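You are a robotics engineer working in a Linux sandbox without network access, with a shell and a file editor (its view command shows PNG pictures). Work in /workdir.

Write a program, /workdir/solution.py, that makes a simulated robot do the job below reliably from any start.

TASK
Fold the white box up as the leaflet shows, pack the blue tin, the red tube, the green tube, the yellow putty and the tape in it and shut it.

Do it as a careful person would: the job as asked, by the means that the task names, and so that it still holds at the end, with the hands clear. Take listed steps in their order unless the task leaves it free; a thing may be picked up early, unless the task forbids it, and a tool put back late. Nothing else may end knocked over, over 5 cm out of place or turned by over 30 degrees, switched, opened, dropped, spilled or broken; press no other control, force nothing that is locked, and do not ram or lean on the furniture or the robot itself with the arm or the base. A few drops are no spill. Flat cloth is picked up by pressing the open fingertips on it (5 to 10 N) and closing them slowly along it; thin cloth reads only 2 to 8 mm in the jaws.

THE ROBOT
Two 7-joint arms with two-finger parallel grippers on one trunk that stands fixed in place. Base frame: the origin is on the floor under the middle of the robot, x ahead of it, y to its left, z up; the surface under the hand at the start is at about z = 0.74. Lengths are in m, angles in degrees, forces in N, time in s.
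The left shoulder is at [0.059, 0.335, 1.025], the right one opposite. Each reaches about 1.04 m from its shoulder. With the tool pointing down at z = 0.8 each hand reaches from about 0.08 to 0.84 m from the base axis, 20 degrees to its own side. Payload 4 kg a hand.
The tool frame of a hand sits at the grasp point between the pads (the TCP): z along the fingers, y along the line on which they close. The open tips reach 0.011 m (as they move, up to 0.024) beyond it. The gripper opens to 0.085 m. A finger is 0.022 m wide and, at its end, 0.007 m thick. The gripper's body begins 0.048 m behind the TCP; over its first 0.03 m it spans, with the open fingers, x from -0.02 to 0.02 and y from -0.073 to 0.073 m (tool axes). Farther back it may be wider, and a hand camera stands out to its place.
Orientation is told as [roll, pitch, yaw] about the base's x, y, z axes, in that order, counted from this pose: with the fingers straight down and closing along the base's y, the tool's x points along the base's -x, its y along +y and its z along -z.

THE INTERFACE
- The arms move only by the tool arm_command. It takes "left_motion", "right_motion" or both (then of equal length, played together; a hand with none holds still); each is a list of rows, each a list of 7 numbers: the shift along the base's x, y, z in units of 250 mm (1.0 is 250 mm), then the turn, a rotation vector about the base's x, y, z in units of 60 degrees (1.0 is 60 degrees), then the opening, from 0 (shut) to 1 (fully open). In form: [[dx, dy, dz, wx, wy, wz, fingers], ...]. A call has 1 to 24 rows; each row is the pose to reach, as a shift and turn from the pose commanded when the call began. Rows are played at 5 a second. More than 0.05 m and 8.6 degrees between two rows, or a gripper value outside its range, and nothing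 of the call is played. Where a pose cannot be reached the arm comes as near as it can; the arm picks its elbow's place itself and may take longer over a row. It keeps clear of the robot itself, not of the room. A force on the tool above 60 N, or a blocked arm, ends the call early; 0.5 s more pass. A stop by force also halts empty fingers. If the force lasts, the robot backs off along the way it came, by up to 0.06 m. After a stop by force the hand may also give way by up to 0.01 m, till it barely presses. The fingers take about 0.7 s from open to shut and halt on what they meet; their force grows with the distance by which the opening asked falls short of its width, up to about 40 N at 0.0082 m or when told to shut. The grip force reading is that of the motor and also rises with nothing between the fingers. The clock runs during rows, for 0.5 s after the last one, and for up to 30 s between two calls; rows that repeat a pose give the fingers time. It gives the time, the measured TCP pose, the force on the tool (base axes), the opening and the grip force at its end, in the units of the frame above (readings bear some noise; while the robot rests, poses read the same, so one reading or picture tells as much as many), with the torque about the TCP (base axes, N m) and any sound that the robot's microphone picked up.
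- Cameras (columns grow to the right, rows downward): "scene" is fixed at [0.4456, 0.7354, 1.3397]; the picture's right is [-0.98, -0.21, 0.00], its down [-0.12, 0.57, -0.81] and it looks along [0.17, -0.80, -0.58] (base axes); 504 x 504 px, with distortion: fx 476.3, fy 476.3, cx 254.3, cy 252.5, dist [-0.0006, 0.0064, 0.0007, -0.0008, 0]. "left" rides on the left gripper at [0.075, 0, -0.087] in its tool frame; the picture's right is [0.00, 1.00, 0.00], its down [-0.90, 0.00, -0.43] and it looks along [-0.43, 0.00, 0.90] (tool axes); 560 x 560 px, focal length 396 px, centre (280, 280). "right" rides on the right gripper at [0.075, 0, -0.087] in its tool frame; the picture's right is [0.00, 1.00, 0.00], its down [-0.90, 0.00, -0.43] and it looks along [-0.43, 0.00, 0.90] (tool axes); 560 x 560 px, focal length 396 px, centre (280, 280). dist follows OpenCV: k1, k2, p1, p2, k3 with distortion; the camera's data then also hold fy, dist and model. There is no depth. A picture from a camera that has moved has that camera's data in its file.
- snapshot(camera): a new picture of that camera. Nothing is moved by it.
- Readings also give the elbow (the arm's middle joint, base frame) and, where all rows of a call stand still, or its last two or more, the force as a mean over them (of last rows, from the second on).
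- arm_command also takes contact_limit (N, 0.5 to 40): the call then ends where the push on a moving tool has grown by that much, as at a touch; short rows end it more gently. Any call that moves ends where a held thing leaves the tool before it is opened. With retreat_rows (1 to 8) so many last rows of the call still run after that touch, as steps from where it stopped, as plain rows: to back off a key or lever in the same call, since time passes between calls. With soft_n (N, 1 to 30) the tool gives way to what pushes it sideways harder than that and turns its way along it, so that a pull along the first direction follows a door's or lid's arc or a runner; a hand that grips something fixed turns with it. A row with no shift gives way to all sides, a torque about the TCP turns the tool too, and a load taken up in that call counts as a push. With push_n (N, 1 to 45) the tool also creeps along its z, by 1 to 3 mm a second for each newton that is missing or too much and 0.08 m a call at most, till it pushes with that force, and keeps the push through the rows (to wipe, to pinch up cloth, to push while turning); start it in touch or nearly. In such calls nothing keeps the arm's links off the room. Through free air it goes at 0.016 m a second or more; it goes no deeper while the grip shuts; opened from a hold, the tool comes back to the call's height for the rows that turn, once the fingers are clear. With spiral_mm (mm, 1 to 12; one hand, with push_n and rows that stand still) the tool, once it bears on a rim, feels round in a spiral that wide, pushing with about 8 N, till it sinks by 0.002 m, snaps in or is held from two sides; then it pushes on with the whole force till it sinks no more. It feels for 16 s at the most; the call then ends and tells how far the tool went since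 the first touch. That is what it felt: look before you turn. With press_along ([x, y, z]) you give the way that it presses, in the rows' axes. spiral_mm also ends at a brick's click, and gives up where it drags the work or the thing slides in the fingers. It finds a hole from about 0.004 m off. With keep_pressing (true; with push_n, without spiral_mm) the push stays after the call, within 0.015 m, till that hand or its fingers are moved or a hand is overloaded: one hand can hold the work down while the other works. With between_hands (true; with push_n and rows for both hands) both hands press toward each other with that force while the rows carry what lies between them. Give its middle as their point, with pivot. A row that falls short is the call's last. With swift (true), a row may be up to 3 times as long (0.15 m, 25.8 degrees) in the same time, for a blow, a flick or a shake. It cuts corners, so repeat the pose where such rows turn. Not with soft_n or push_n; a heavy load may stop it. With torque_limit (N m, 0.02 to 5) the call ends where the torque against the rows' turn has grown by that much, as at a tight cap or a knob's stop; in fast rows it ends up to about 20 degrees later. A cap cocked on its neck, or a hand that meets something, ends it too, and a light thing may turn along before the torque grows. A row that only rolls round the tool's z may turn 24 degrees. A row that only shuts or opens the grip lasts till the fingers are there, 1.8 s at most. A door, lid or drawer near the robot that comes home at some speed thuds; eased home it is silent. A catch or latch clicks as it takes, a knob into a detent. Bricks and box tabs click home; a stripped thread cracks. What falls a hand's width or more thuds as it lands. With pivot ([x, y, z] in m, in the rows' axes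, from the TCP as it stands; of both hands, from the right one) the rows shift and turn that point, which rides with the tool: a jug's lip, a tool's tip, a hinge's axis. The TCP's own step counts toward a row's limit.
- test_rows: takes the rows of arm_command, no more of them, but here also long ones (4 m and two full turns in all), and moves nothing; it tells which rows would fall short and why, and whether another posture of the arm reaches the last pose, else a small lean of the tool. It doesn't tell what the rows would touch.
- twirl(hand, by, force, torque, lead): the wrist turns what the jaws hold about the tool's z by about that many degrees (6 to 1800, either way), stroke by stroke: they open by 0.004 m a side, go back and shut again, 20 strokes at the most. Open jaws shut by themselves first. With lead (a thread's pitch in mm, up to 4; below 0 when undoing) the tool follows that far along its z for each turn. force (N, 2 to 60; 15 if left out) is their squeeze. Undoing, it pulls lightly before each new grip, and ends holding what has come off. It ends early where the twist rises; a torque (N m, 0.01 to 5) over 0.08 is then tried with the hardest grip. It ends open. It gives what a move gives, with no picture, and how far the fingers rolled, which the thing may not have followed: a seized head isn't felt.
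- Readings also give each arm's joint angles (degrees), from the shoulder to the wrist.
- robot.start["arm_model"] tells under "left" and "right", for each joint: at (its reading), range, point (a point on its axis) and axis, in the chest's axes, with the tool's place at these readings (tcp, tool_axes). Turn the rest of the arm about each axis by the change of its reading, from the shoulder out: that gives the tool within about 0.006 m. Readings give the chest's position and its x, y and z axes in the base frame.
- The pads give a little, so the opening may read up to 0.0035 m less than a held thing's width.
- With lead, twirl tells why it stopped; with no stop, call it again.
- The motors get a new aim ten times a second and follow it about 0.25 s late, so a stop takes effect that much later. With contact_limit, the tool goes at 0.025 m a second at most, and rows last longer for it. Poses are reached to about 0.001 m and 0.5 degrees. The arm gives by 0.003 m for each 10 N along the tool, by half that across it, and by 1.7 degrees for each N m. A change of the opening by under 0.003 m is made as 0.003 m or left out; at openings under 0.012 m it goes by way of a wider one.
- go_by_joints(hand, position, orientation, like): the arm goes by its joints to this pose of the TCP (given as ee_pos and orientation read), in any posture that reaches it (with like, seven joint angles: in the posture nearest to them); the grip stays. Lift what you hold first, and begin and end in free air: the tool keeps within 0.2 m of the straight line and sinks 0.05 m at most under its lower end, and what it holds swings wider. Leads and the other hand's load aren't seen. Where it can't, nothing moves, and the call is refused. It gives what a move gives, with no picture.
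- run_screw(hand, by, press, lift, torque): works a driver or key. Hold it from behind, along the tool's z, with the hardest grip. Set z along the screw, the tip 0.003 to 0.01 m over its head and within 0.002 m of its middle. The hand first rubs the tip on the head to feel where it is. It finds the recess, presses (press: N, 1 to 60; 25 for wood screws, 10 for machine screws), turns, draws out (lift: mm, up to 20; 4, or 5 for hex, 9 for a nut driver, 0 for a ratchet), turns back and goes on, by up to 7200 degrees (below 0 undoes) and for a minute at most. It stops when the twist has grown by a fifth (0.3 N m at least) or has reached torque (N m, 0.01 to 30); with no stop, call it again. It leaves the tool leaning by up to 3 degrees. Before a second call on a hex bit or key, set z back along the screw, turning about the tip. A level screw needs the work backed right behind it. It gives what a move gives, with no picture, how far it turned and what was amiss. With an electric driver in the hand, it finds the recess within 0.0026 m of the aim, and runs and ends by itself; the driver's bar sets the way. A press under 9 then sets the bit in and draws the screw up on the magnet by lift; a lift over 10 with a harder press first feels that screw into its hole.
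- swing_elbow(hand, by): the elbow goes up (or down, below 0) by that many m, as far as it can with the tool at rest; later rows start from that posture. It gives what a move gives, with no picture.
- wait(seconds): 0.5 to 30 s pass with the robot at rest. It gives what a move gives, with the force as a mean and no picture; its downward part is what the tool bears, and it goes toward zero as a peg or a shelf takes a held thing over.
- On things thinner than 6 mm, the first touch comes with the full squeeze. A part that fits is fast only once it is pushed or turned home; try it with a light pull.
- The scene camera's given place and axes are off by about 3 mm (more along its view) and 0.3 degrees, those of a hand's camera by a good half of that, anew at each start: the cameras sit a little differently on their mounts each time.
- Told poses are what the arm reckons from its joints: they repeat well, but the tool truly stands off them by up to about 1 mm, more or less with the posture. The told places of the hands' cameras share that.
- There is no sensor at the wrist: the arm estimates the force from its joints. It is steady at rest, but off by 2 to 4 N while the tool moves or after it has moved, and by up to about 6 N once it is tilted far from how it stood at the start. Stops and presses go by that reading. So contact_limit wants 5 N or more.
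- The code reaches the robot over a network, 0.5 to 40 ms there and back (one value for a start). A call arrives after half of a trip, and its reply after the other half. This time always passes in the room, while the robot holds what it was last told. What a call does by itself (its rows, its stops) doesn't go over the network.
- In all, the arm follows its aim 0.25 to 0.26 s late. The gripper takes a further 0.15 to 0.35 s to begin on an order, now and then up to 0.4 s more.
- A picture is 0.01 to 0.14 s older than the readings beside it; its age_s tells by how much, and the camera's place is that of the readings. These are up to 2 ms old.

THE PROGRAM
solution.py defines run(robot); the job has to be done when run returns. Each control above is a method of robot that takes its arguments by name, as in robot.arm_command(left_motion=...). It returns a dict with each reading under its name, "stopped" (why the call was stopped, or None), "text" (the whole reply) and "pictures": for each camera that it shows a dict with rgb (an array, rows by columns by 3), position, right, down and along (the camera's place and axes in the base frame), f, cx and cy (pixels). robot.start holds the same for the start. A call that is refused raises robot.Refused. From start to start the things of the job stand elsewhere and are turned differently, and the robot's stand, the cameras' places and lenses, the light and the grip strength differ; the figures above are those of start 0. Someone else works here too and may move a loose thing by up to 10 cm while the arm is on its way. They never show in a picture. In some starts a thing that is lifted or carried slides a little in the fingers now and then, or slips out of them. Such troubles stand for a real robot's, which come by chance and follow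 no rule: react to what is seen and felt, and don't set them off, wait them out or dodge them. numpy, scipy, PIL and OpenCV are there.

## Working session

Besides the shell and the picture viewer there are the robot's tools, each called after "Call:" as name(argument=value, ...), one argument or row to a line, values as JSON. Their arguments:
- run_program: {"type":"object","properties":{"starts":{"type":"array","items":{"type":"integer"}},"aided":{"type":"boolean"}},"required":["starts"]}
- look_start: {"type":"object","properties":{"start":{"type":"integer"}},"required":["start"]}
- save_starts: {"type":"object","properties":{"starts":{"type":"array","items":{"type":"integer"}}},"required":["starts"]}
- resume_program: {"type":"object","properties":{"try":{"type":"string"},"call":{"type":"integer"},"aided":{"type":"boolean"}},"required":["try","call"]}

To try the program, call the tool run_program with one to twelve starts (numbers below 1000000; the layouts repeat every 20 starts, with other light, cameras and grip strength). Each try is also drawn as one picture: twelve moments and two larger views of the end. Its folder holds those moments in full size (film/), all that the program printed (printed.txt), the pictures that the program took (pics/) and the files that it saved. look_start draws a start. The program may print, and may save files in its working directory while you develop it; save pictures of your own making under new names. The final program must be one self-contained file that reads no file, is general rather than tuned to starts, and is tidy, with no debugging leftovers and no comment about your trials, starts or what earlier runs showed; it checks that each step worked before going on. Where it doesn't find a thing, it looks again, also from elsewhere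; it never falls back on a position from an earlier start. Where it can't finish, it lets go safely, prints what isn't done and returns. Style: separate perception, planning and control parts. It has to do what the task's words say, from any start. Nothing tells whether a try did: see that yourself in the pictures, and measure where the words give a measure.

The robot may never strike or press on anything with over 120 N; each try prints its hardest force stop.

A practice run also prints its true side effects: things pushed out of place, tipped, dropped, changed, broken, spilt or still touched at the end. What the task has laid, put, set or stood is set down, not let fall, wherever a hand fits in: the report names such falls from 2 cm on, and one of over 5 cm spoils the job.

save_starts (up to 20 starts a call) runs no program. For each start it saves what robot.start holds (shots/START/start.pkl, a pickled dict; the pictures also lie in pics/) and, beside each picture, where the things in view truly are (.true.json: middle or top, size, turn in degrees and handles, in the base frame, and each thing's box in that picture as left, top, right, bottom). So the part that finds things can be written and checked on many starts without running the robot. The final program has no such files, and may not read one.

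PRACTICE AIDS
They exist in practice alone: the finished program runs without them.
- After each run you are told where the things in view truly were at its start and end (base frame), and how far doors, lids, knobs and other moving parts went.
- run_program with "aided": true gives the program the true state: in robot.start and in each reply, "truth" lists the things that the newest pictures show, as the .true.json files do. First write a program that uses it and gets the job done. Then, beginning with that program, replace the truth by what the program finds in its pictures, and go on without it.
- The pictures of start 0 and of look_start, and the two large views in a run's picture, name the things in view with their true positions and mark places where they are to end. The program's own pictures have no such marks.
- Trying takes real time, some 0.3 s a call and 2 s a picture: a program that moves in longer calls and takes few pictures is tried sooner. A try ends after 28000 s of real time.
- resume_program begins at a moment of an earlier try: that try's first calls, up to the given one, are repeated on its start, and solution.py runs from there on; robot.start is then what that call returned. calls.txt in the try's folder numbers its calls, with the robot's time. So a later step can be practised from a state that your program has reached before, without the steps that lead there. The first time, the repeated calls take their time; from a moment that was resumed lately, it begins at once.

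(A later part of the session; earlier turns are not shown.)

View /workdir/tmp/m.png

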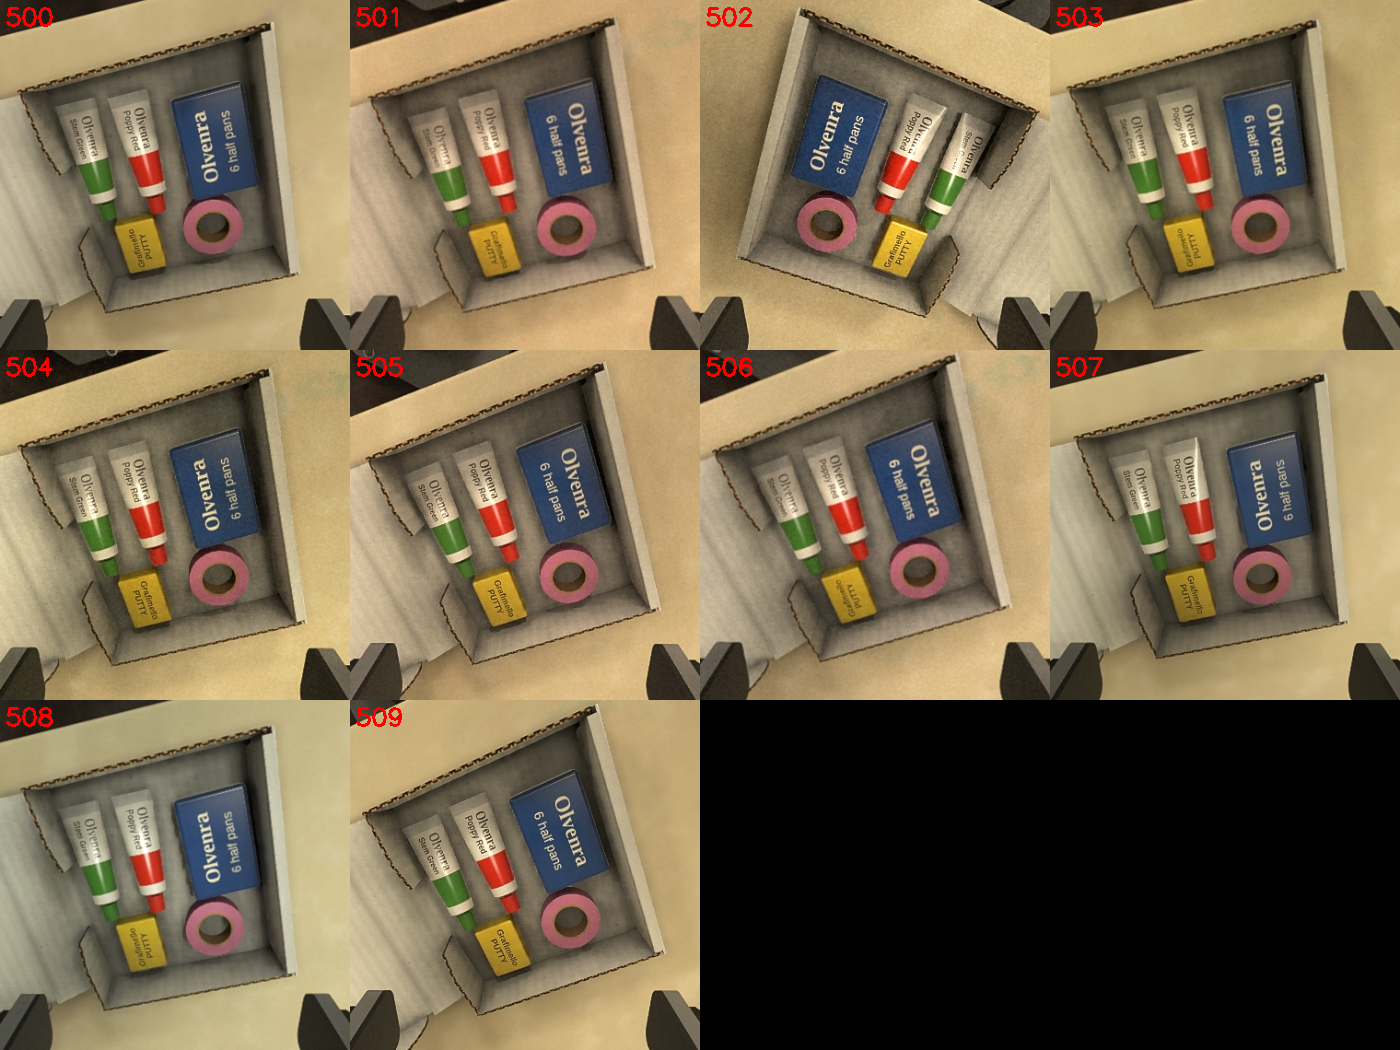

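View /workdir/tmp/m2.png

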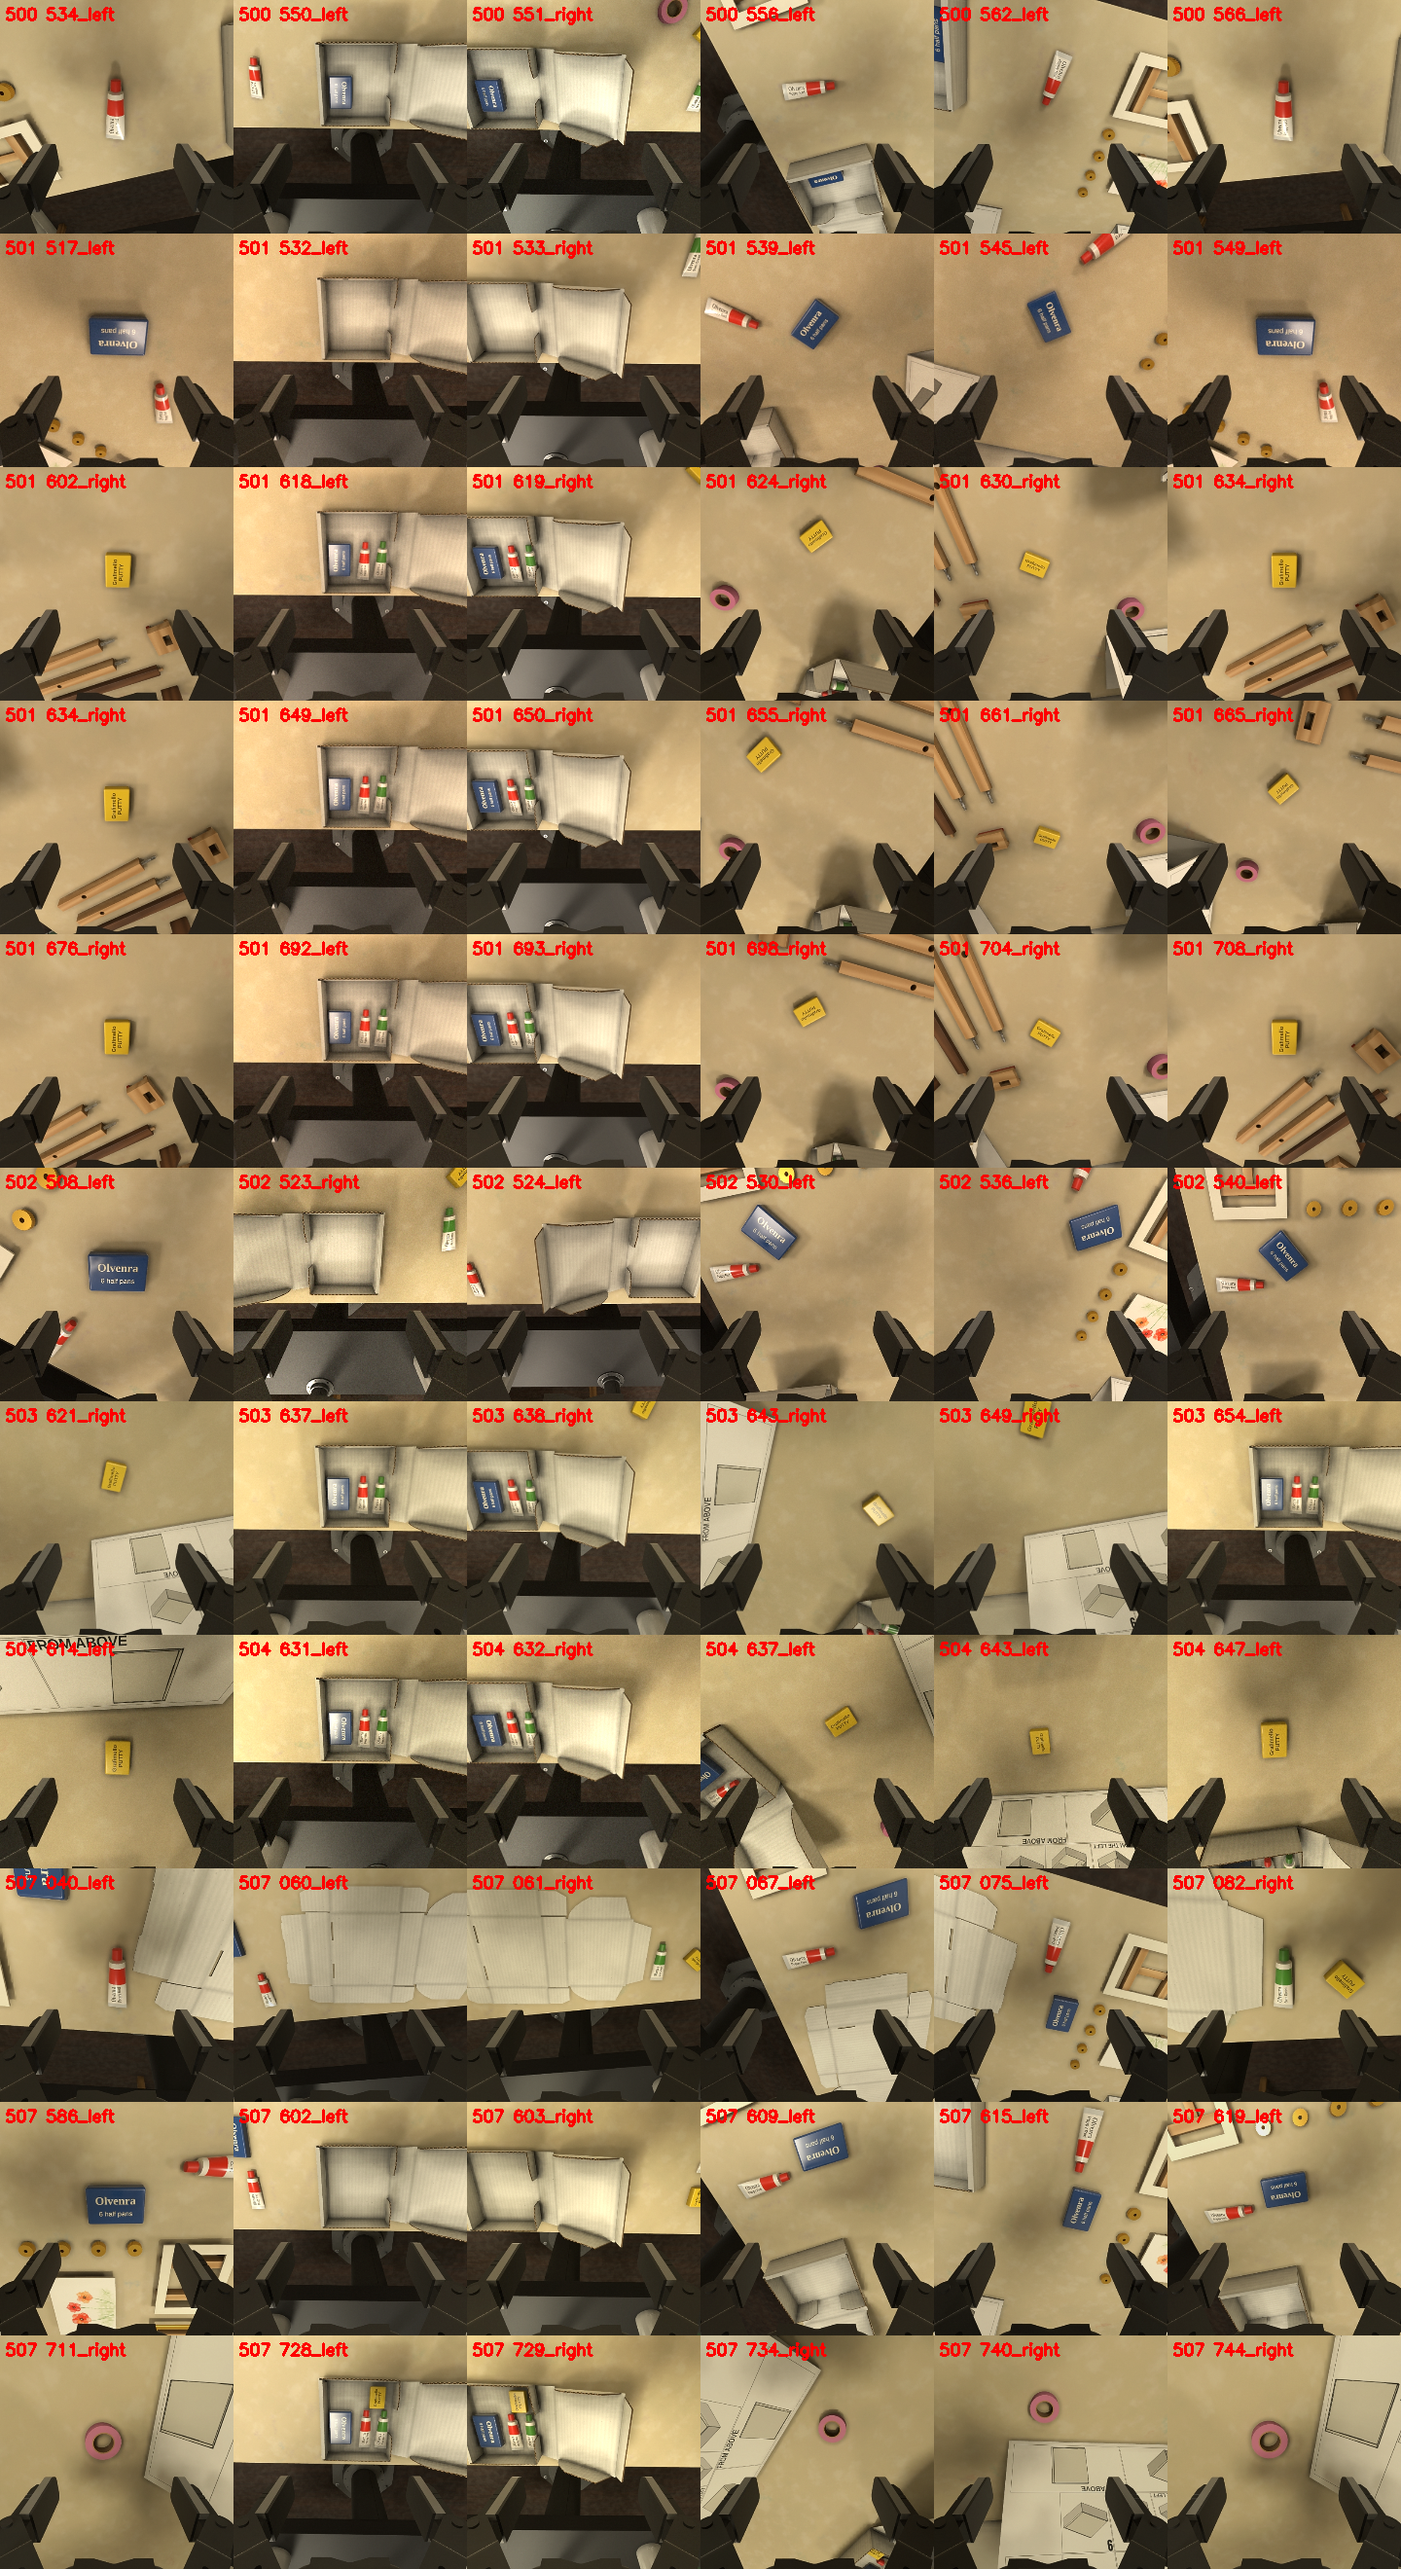

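```bash
cd /workdir && ls runs/083_start501; sed -n 465,478p runs/083_start501/calls.txt | cut -c1-200; cat runs/083_start501/printed.txt
```

```text
calls.txt
film
film.png
pics
printed.txt
solution.py
465 897.0 s arm_command
466 897.0 s snapshot
467 898.6 s arm_command
468 900.3 s arm_command
469 902.0 s arm_command
470 903.4 s arm_command
471 905.1 s arm_command
472 906.4 s arm_command
473 908.0 s arm_command
474 909.1 s arm_command
475 913.0 s go_by_joints
476 916.3 s go_by_joints
477 918.0 s arm_command
478 918.8 s swing_elbow
The box is folded, packed and shut.
```

```bash
cd /workdir && diff tmp/final_072.py tmp/final_083.py; cat dev/build.sh; cat dev/e0.py; ls dev; sed -n 1,200p dev/harness.py 2>/dev/null | head -150
```

```text
1244,1247c1244,1248
<     def feel(self, hand, pose, limit):
<         """Moves a hand gently to the pose, or as far as it can before it pushes with that force."""
<         self._play(self._rows({hand: [pose]}, SLOW), contact_limit=limit)
<         return np.linalg.norm(self.aim[hand].tip - pose.tip)
---
>     def feel(self, hand, path, limit, speed=SLOW):
>         """Moves a hand gently along a short path until it pushes with that force.  Gives how far short it stays."""
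>         path = [path] if isinstance(path, Pose) else path
>         self._play(self._rows({hand: path}, speed), contact_limit=limit)
>         return np.linalg.norm(self.aim[hand].tip - path[-1].tip)
1825,1826c1826,1827
<         self.crease(box, 'right', 'near wing', (77.1, 210), 9, (-180, (0, 9)), 148, 15)
<         self.crease(box, 'right', 'far wing', (-77.1, 225), 9, (-180, (-4, 18)), 143, 15)
---
>         self.crease(box, 'right', 'near wing', (77.1, 210), 9, (-180, (0, 9)), 151, 15)
>         self.crease(box, 'right', 'far wing', (-77.1, 225), 9, (-180, (-4, 18)), 148, 15)
1830c1831
<         arms.move(STEADY, left=path[::-1] + [box.pose(0, 45, z, 180, (0, 10)) for z in (60, 6)])
---
>         arms.move(STEADY, left=path[::-1])
1832c1833,1854
<     def shut_lid(self):
---
>     def fold_lid(self):
>         """The empty tray tips up while the lid is held down, so it is pressed back."""
>         self.fold_lid_flaps()
>         self.arms.move(STEADY, left=[self.box.pose(0, 45, z, 180, (0, 10)) for z in (60, 6)])
> 
>     def refold_lid(self):
>         """The packed tray stays down while the lid is held, so the back wall is bent up again, by the flap."""
>         self.fold_lid_flaps()
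>         box, arms = self.box.folded({'lid': 0, 'flap': 56}), self.arms
>         path = [box.pose(0, 0, 0, -180, (0, 34 - back)).at(box.folded({'back wall': back}).point(0, 288, 'flap'))
>                 for back in steps(0, 65)]
>         start = path[0].opened(40)
>         self.hover(left=box.pose(0, -100, 0, 180, (0, -24)), right=start.shifted(box.way(0, 40)))
>         arms.move(STEADY, right=[start] + path[:1] * 4)
>         arms.move(STEADY, right=path)
>         arms.wait(3)
>         arms.move(STEADY, right=path[:len(path) // 3:-1])
>         arms.jaws('right', 40)
>         arms.move(STEADY, right=arms.aim['right'].shifted(arms.aim['right'].axes[:, 2] * -40))
> 
>     def lead_wings_in(self):
>         """Brings the lid over until its wings are inside the tray.  If one catches on a side, they are folded again."""
1835,1838c1857,1860
<         stations = [(12, 0, 122, 38), (50, 0, 120, 35), (90, 0, 105, 32), (90, 15, 90, 30), (90, 32, 70, 28),
<                     (90, 45, 58, 28), (90, 60, 55, 26)]
<         path = [behind_lid(box, *row) for row in between(stations, 5)]
<         ready = {'left': stop.shifted(box.way(0, -20)), 'right': path[0].shifted(box.way(0, 60))}
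---
>         up = [(12, 0, 122, 38), (50, 0, 120, 35), (90, 0, 105, 32), (90, 15, 90, 30)]
>         over = [up[-1], (90, 32, 70, 28), (90, 45, 58, 28), (90, 60, 55, 26)]
>         up, over = ([behind_lid(box, *row) for row in between(stations, 5)] for stations in (up, over))
>         ready = {'left': stop.shifted(box.way(0, -20)), 'right': up[0].shifted(box.way(0, 60))}
1841,1843c1863,1876
<         arms.move(STEADY, left=stop, right=path[0])
<         arms.move(STEADY, right=path)
<         arms.move(STEADY, right=[pad_at(path[-1].opened(opening), box.way(0, -1), path[-1].tip)
---
>         arms.move(STEADY, left=stop, right=up[0])
>         arms.move(STEADY, right=up)
>         if arms.feel('right', over, 15, STEADY) > 3:
>             arms.move(STEADY, right=up[::-1] + [ready['right']])
>             arms.move(STEADY, left=ready['left'])
>             self.lift(OVER_LID)
>             self.refold_lid()
>             raise Trouble('a wing of the lid catches on a side')
> 
>     def shut_lid(self):
>         self.lead_wings_in()
>         box, arms = self.box, self.arms
>         stop, pusher = arms.aim['left'], arms.aim['right']
>         arms.move(STEADY, right=[pad_at(pusher.opened(opening), box.way(0, -1), pusher.tip)
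1933c1966
<             Stage('fold the wings and the flap', self.fold_lid_flaps,
---
>             Stage('fold the wings and the flap', self.fold_lid,
#!/bin/bash
cd /workdir; cat src/[0-5]*.py dev/harness.py $1 > solution.py; python3 -c "import ast;ast.parse(open('solution.py').read())"

build.sh
drop.py
dry.py
drystub.py
e0.py
e1.py
e2.py
e3.py
e4.py
e5.py
ed.py
harness.py
jl.py
jr.py
kin.py
lib.py
log.sh
logs.sh
m2.py
mk.py
mk406.py
mont.py
off.py
pt.py
stages.py
sum.py
sum2.py
vf.py
# ---------------- dev harness
import time as _time
from scipy.spatial import cKDTree
from scipy.optimize import least_squares as _lsq
np.set_printoptions(precision=1, suppress=True, linewidth=200)
_log = open('log.txt', 'w')
def print(*a, **k):
    _log.write(' '.join(str(x) for x in a) + '\n'); _log.flush()
TRUTH = {}
def _boxpts(x0, x1, y0, y1, s0, s1, d=8):
    g = np.array(np.meshgrid(*[np.linspace(a, b, int(np.ceil((b - a) / d)) + 1) for a, b in ((x0, x1), (y0, y1), (s0, s1))])).reshape(3, -1).T
    on = np.isin(g[:, 0], (x0, x1)) | np.isin(g[:, 1], (y0, y1)) | np.isin(g[:, 2], (s0, s1))
    return g[on]
def _cyl(r, s0, s1): return np.array([(r * np.cos(a), r * np.sin(a), s) for a in np.linspace(0, 6.28, 32) for s in np.arange(s0, s1, 10.)])
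_BODY = np.vstack([_cyl(40, 72, 160), _cyl(46, 160, 385), _boxpts(40, 97, -25, 25, 98, 128), _boxpts(-65, 0, -30, 30, 110, 160), _boxpts(0, 85, -45, 45, 166, 215)])
def full_hand(p):
    w = p.opening; sb = tip_setback(w); pts = [_BODY]
    for s, y, x in [(6 + sb, 11.5 + w / 2, 11), (20 + sb, 11.5 + w / 2, 11), (36 + sb, 14 + w / 2, 11), (50 + sb / 2, 33 + w * .45, 14), (62, 41 + w * .37, 20), (75, 49 + w * .28, 20), (88, 56 + w * .2, 20), (100, 63 + w * .1, 20), (112, 60, 20)]:
        pts.append(np.array([(a * x, b * y, s) for a in (-1, 0, 1) for b in (-1, 1, -.8, .8)]))
    P = np.vstack(pts) * [1, 1, -1]
    return P @ p.axes.T + p.tip
def hand_gap(a, b): return cKDTree(full_hand(a)).query(full_hand(b))[0].min()
_play0 = Arms._play
def dense_fingers(p):
    f = finger_points(p); a = f.reshape(-1, 2, 2, 3)
    return np.vstack([(a[:, 0] * t + a[:, 1] * (1 - t)).reshape(-1, 3) for t in np.linspace(0, 1, 7)]) + p.tip
def descent_check(self, rows):
    if 'white box' not in TRUTH or STEP[0] in ('pack', ''): return
    for h in rows[0]:
        a = self.aim[h]; n = 0
        while n < len(rows) and np.hypot(*(rows[n][h].tip - a.tip)[:2]) < 0.5 and rows[n][h].z <= (rows[n - 1][h].z if n else a.z) + 1e-6: n += 1
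        if not n or a.z < 70 or a.z - rows[n - 1][h].z < 25: continue
        e = rows[n - 1][h]; b = true_box(self); F = np.vstack([dense_fingers(e.raised(z)) for z in np.arange(e.z, a.z, 8)]); T = cKDTree(F); best = (99, '')
        for name in PANELS:
            P = panel_points(b, [name], 3.0) if b.outline(name)[:, 2].max() > F[:, 2].min() + 0.5 else np.zeros((0, 3))
            P = P[P[:, 2] > F[:, 2].min() + 0.5]
            if len(P): best = min(best, (T.query(P)[0].min(), name + ('~' if name in b.stale else '')))
        if best[0] < 6.5: print('   ~~ descent %s %s %.1f from %s' % (h[0], b.local(e.tip).round(), *best))
def _play(self, rows, **options):
    if OPT.get('descents', 1): descent_check(self, rows)
    gaps = [hand_gap(*[r.get(h, self.aim[h]) for h in HANDS]) for r in rows]
    if min(gaps) < 11: print('   ~~ hand gap %.0f at row %d/%d' % (min(gaps), np.argmin(gaps), len(rows)), {h: np.array(p) for h, p in rows[int(np.argmin(gaps))].items()})
    try: return _play0(self, rows, **options)
    finally:
        extra = [l for l in self.reply['text'].split('\n') if not l.startswith(('clock', 'left_', 'right_', 'chest', 'left joints allow', 'right joints allow', 'truth')) and not re.fullmatch(r'stops so far: \d+, the hardest at \d+ N', l) and 'changed by as much' not in l]
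        if extra: print('   !!', ' / '.join(extra)[:400])
Arms._play = _play
CALLS = [0]; JLOG = []
import pickle as _pickle
def note(r):
    for t in r.get('truth', []) or []: TRUTH[t['name']] = dict(t, stamp=CALLS[0])
def _tname(n, flip):
    a, b = ('right', 'left') if flip > 0 else ('left', 'right')
    n = n.replace('near', a).replace('far', b).replace(' wing', ' lid wing')
    return 'white box ' + {'flap': 'lid flap'}.get(n, n)
def true_box(arms):
    f = arms.flip; t = TRUTH['white box']
    folds = {n: TRUTH[_tname(n, f[1])]['now'] for n in PANELS if _tname(n, f[1]) in TRUTH}
    c = np.array(t['centre']) * f * 1000
    yaw = t['yaw'] if f[1] > 0 else 180 - t['yaw']
    b = Box(c[0], c[1], yaw % 360, folds)
    stale = {n for n in folds if TRUTH[_tname(n, f[1])].get('stamp', 0) < CALLS[0] - 5}
    if t['tilt'] < 1:
        def res(q):
            bb = Box(*q, folds); out = [q[0] - c[0], q[1] - c[1], 0.3 * wrapped(q[2] - yaw)]
            for n in folds:
                tt = TRUTH[_tname(n, f[1])]; P = PANELS[n]
                if n in stale or (P.parent != 'base' and P.parent in stale): continue
                d = np.array(tt['pivot']) * f * 1000 - UP * TABLE_Z - bb.point(*P.hinge, P.parent)
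                if 'ear' in n or 'wing' in n:
                    ax = np.array(tt['axis']) * f; d = d - ax * (d @ ax)
                out += list(d[:2])
            return out
        b = Box(*_lsq(res, [b.x, b.y, b.yaw], loss='soft_l1').x, folds)
    b.tilt = t['tilt']; b.stale = stale
    return b
def snap(arms, cam):
    arms.robot.snapshot(camera=cam if cam == 'scene' else arms.real(cam))
def _abbr(n): return {'front wall': 'FRONT', 'back wall': 'BACK', 'wall top': 'TOP', 'inner wall': 'INNER'}.get(n) or (''.join(w[0] for w in n.split()).upper() if ' ' in n else n.upper())
def show(arms, tag=''):
    b = true_box(arms)
    print('%-14s' % tag, ' '.join('%s%s F%s' % (h[0].upper(), b.local(arms.measured(h).tip).round(), (turn(UP, -b.yaw) @ arms.force(h)).round()) for h in HANDS).replace('. ', ' ').replace('.]', ']').replace('  ', ' ').replace('  ', ' '),
          ' '.join('%s=%.0f' % (_abbr(n), a) for n, a in b.folds.items() if abs(a) > 0.9), 'box %.1f %.1f %.1f/%g' % (b.x, b.y, b.yaw, b.tilt), 't=%.0f' % arms.reply['clock'])
    return b
def panel_points(box, names=None, d=5.0):
    out = []
    for n in names or PANELS:
        o = np.array(PANELS[n].outline, np.float32); lo, hi = o.min(0), o.max(0)
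        g = [(x, y) for x in np.linspace(lo[0], hi[0], int((hi[0] - lo[0]) / d) + 2) for y in np.linspace(lo[1], hi[1], int((hi[1] - lo[1]) / d) + 2) if cv2.pointPolygonTest(o, (float(x), float(y)), True) > -0.1]
        R, s = box.frame(n); out.append(np.array(g) @ R[:, :2].T + s)
    return np.vstack(out)
def body_gap(pose, box, names=None):
    P = full_hand(pose); P = P[(pose.tip - P) @ pose.axes[:, 2] > 42]
    return cKDTree(panel_points(box, names)).query(P)[0].min()

class Spy:
    """counts calls, notes truth"""
    def __init__(s, robot): s._r = robot; s.start = robot.start; s.Refused = robot.Refused; note(robot.start); s.npic = 0
    def __getattr__(s, n):
        f = getattr(s._r, n)
        def g(**k):
            if CALLS[0] > OPT.get('cap', 2500): raise Stop
            r = f(**k); CALLS[0] += 1; note(r)
            if n == 'snapshot': s.npic += 1
            elif 'left_joint angles' in r:
                JLOG.append((CALLS[0], n, STEP[0], r['clock'], r['left_joint angles'], r['right_joint angles'], r['left_ee_pos'], r['right_ee_pos'], r['left_orientation'], r['right_orientation']))
                if len(JLOG) % 10 == 0: _pickle.dump(JLOG, open('jlog.pkl', 'wb'))
            return r
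        return g
LOOKS = []; STATES = {}; STEP = ['']; OPT = dict(fix=False, stop=None, verbose=False)
def true_thing(arms, n):
    t = TRUTH[n]; c = np.array(t['centre']) * arms.flip * 1000
    return Thing(n, c[0], c[1], t.get('yaw', 0) * arms.flip[1], c[2] - TABLE_Z)
_view0 = Eyes.view
def _view(self, hand):
    v = _view0(self, hand); v.call = self.arms.robot.npic - 1; return v
Eyes.view = _view
def record(job, kind, views, **k):
    LOOKS.append(dict(kind=kind, step=STEP[0], calls=[v.call for v in views], cameras=[v.camera for v in views], flip=job.arms.flip, table=dict(job.eyes.table), mounts=dict(job.eyes.mounts), truth=copy.deepcopy(TRUTH), **k))
    _pickle.dump(LOOKS, open('looks.pkl', 'wb'))
def bx(b): return (b.x, b.y, b.yaw, dict(b.folds))
def fmt_folds(b, t, want=()): return ' '.join('%s%s%.0f%s' % (_abbr(n), '~' if n in t.stale else '=', a, '(%.0f)' % b.folds[n] if abs(b.folds[n] - a) > 5 else '') for n, a in t.folds.items() if n in want or abs(b.folds[n] - a) > 8)
_look0 = Bench.look
def _look(self, *a, **k):
    before = self.box; err = None; v0 = self.views_of_box; n = [0]
    def vb(*x, **k): self.views = v0(*x, **k); n[0] += 1; return self.views
    self.views_of_box = vb; self.views = None
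    try: out = _look0(self, *a, **k)
    except Trouble as e: err = e
    finally: del self.views_of_box
    if n[0] != 1: print('  LOOKED', n[0], 'times')
    if not n[0]: raise err
    want = a[0] if a and a[0] else {}
    short = {_abbr(m): round(self.box.folds[m]) for m in want if abs(self.box.folds[m] - want[m]) > 0.1}
    if short: print('  SHORT', short)
    if not TRUTH:
        if err: raise err
        print('  look', np.array(bx(self.box)[:3]), 't=%.0f' % self.arms.reply['clock']); record(self, 'box', self.views, want=want, before=bx(before), found=bx(self.box)); return out
    t = true_box(self.arms); b = self.box; d = np.array([b.x - t.x, b.y - t.y, wrapped(b.yaw - t.yaw)])
    record(self, 'box', self.views, want=want, before=bx(before), found=bx(b), true=bx(t))
    bad = err or np.abs(d).max() > 3
    print('  look%s true %.0f %.0f %.1f/%g err' % (' BAD %s' % err if bad else '', t.x - self.edge, t.y, t.yaw, t.tilt), d, fmt_folds(b, t, want), 't=%.0f' % self.arms.reply['clock'])
    if bad and OPT['fix']: self.box = Box(t.x, t.y, t.yaw, b.folds)
    elif err: raise err
    return None if err else out
Bench.look = _look
def thing_err(job, th):
    if not th: return 'None'
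    if th.name not in TRUTH: return '%.0f %.0f %.0f' % th[1:4]
    t = true_thing(job.arms, th.name)
```

```bash
cd /workdir && bash dev/build.sh dev/e0.py && tail -5 solution.py; cat dev/sum.py | head -30
```

```text
        try: m0(*a, **k)
        finally:
            if hand in k: print('      j', np.array(job.arms._reading(hand, 'joint angles')).round(), job.arms._reading(hand, 'elbow') * 1000, job.arms.reply['clock'])
    job.arms.move = mv

"""compact logs of the last run_program call (or of run N)"""
import sys, glob, re
runs = sorted(glob.glob('/workdir/runs/*')); n = sys.argv[1] if len(sys.argv) > 1 else runs[-1].split('/')[-1][:3]
for d in runs:
    if not d.split('/')[-1].startswith(n): continue
    print('########', d.split('/')[-1]); out = ''
    for l in open(d + '/log.txt'):
        l = l.rstrip()
        m = re.match(r'== (.*?) ?call (\d+)(.*)', l)
        if m:
            name = m.group(1).replace('loosen_', 'l_').replace('fold_', '').replace('pack ', '').split()[0]
            out += ('\n' if name in ('sides', 'back', 'blue', 'check_packing') else ' ') + '[%s %s%s]' % (name, m.group(2), m.group(3)); continue
        m = re.match(r'  look true (\S+) (\S+) (\S+) err \[(.*?)\] (.*?) ?t=\d+', l)
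        if m:
            e = max(abs(float(x)) for x in m.group(4).split()); step = out[out.rfind('['):]
            folds = m.group(5) if any(k in step for k in ('ears', 'back', 'flaps', 'shut', 'tuck')) else ' '.join(x for x in m.group(5).split() if '(' in x and not re.match(r'[NF][FB]E[=~]-?\d\(-6', x))
            out += ' ' + ('(%s,%s,%s)' % m.group(1, 2, 3) if 'l_wing' in step or 'shift' in step or 'shut' in step or not m.group(3).endswith('/0') else '.') + (' e[%s]' % ' '.join(m.group(4).split()) if e > 2.3 else '') + (' ' + folds if folds else ''); continue
        if re.match(r'  look \[', l): out += ' .'; continue
        m = re.match(r'    close (\w+) (\w+)( \w+)? (-?\d+ -?\d+ -?\d+)( z\d+ err (\S+) (\S+) (\S+))? ?(.*)', l)
        if m:
            e = max(abs(float(m.group(6))), abs(float(m.group(7))), abs(float(m.group(8))) / 2) if m.group(5) else 0
            out += ' c' + (m.group(5) if e > 2.5 else '') + (m.group(9).replace('views ', 'x')); continue
        m = re.match(r'    carry (\w+)( \w+)? (left|right) turn (\d+) lean \[(.*?)\] gap (\d+) to \[(.*?)\] call (\d+)', l)
        if m:
            lean = [round(float(x)) for x in m.group(5).split()]
            out += ' %s%s' % (m.group(1)[0], m.group(3)[0].upper()) + (str(lean) if any(lean) else '') + ('g' + m.group(6) if m.group(6) != '12' else ''); continue
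        if l.startswith('    width') or re.match(r'    b ', l): continue
        if 'held thing left' in l and 'TROUBLE' not in l: out += ' !left' + (' CLICK' if 'click' in l else ''); continue
        if l.strip().startswith('!! heard'): out += ' ' + l.strip()[10:].upper().replace(', ', '+'); continue
        if l.startswith('  survey'): out += l.strip(); continue
```

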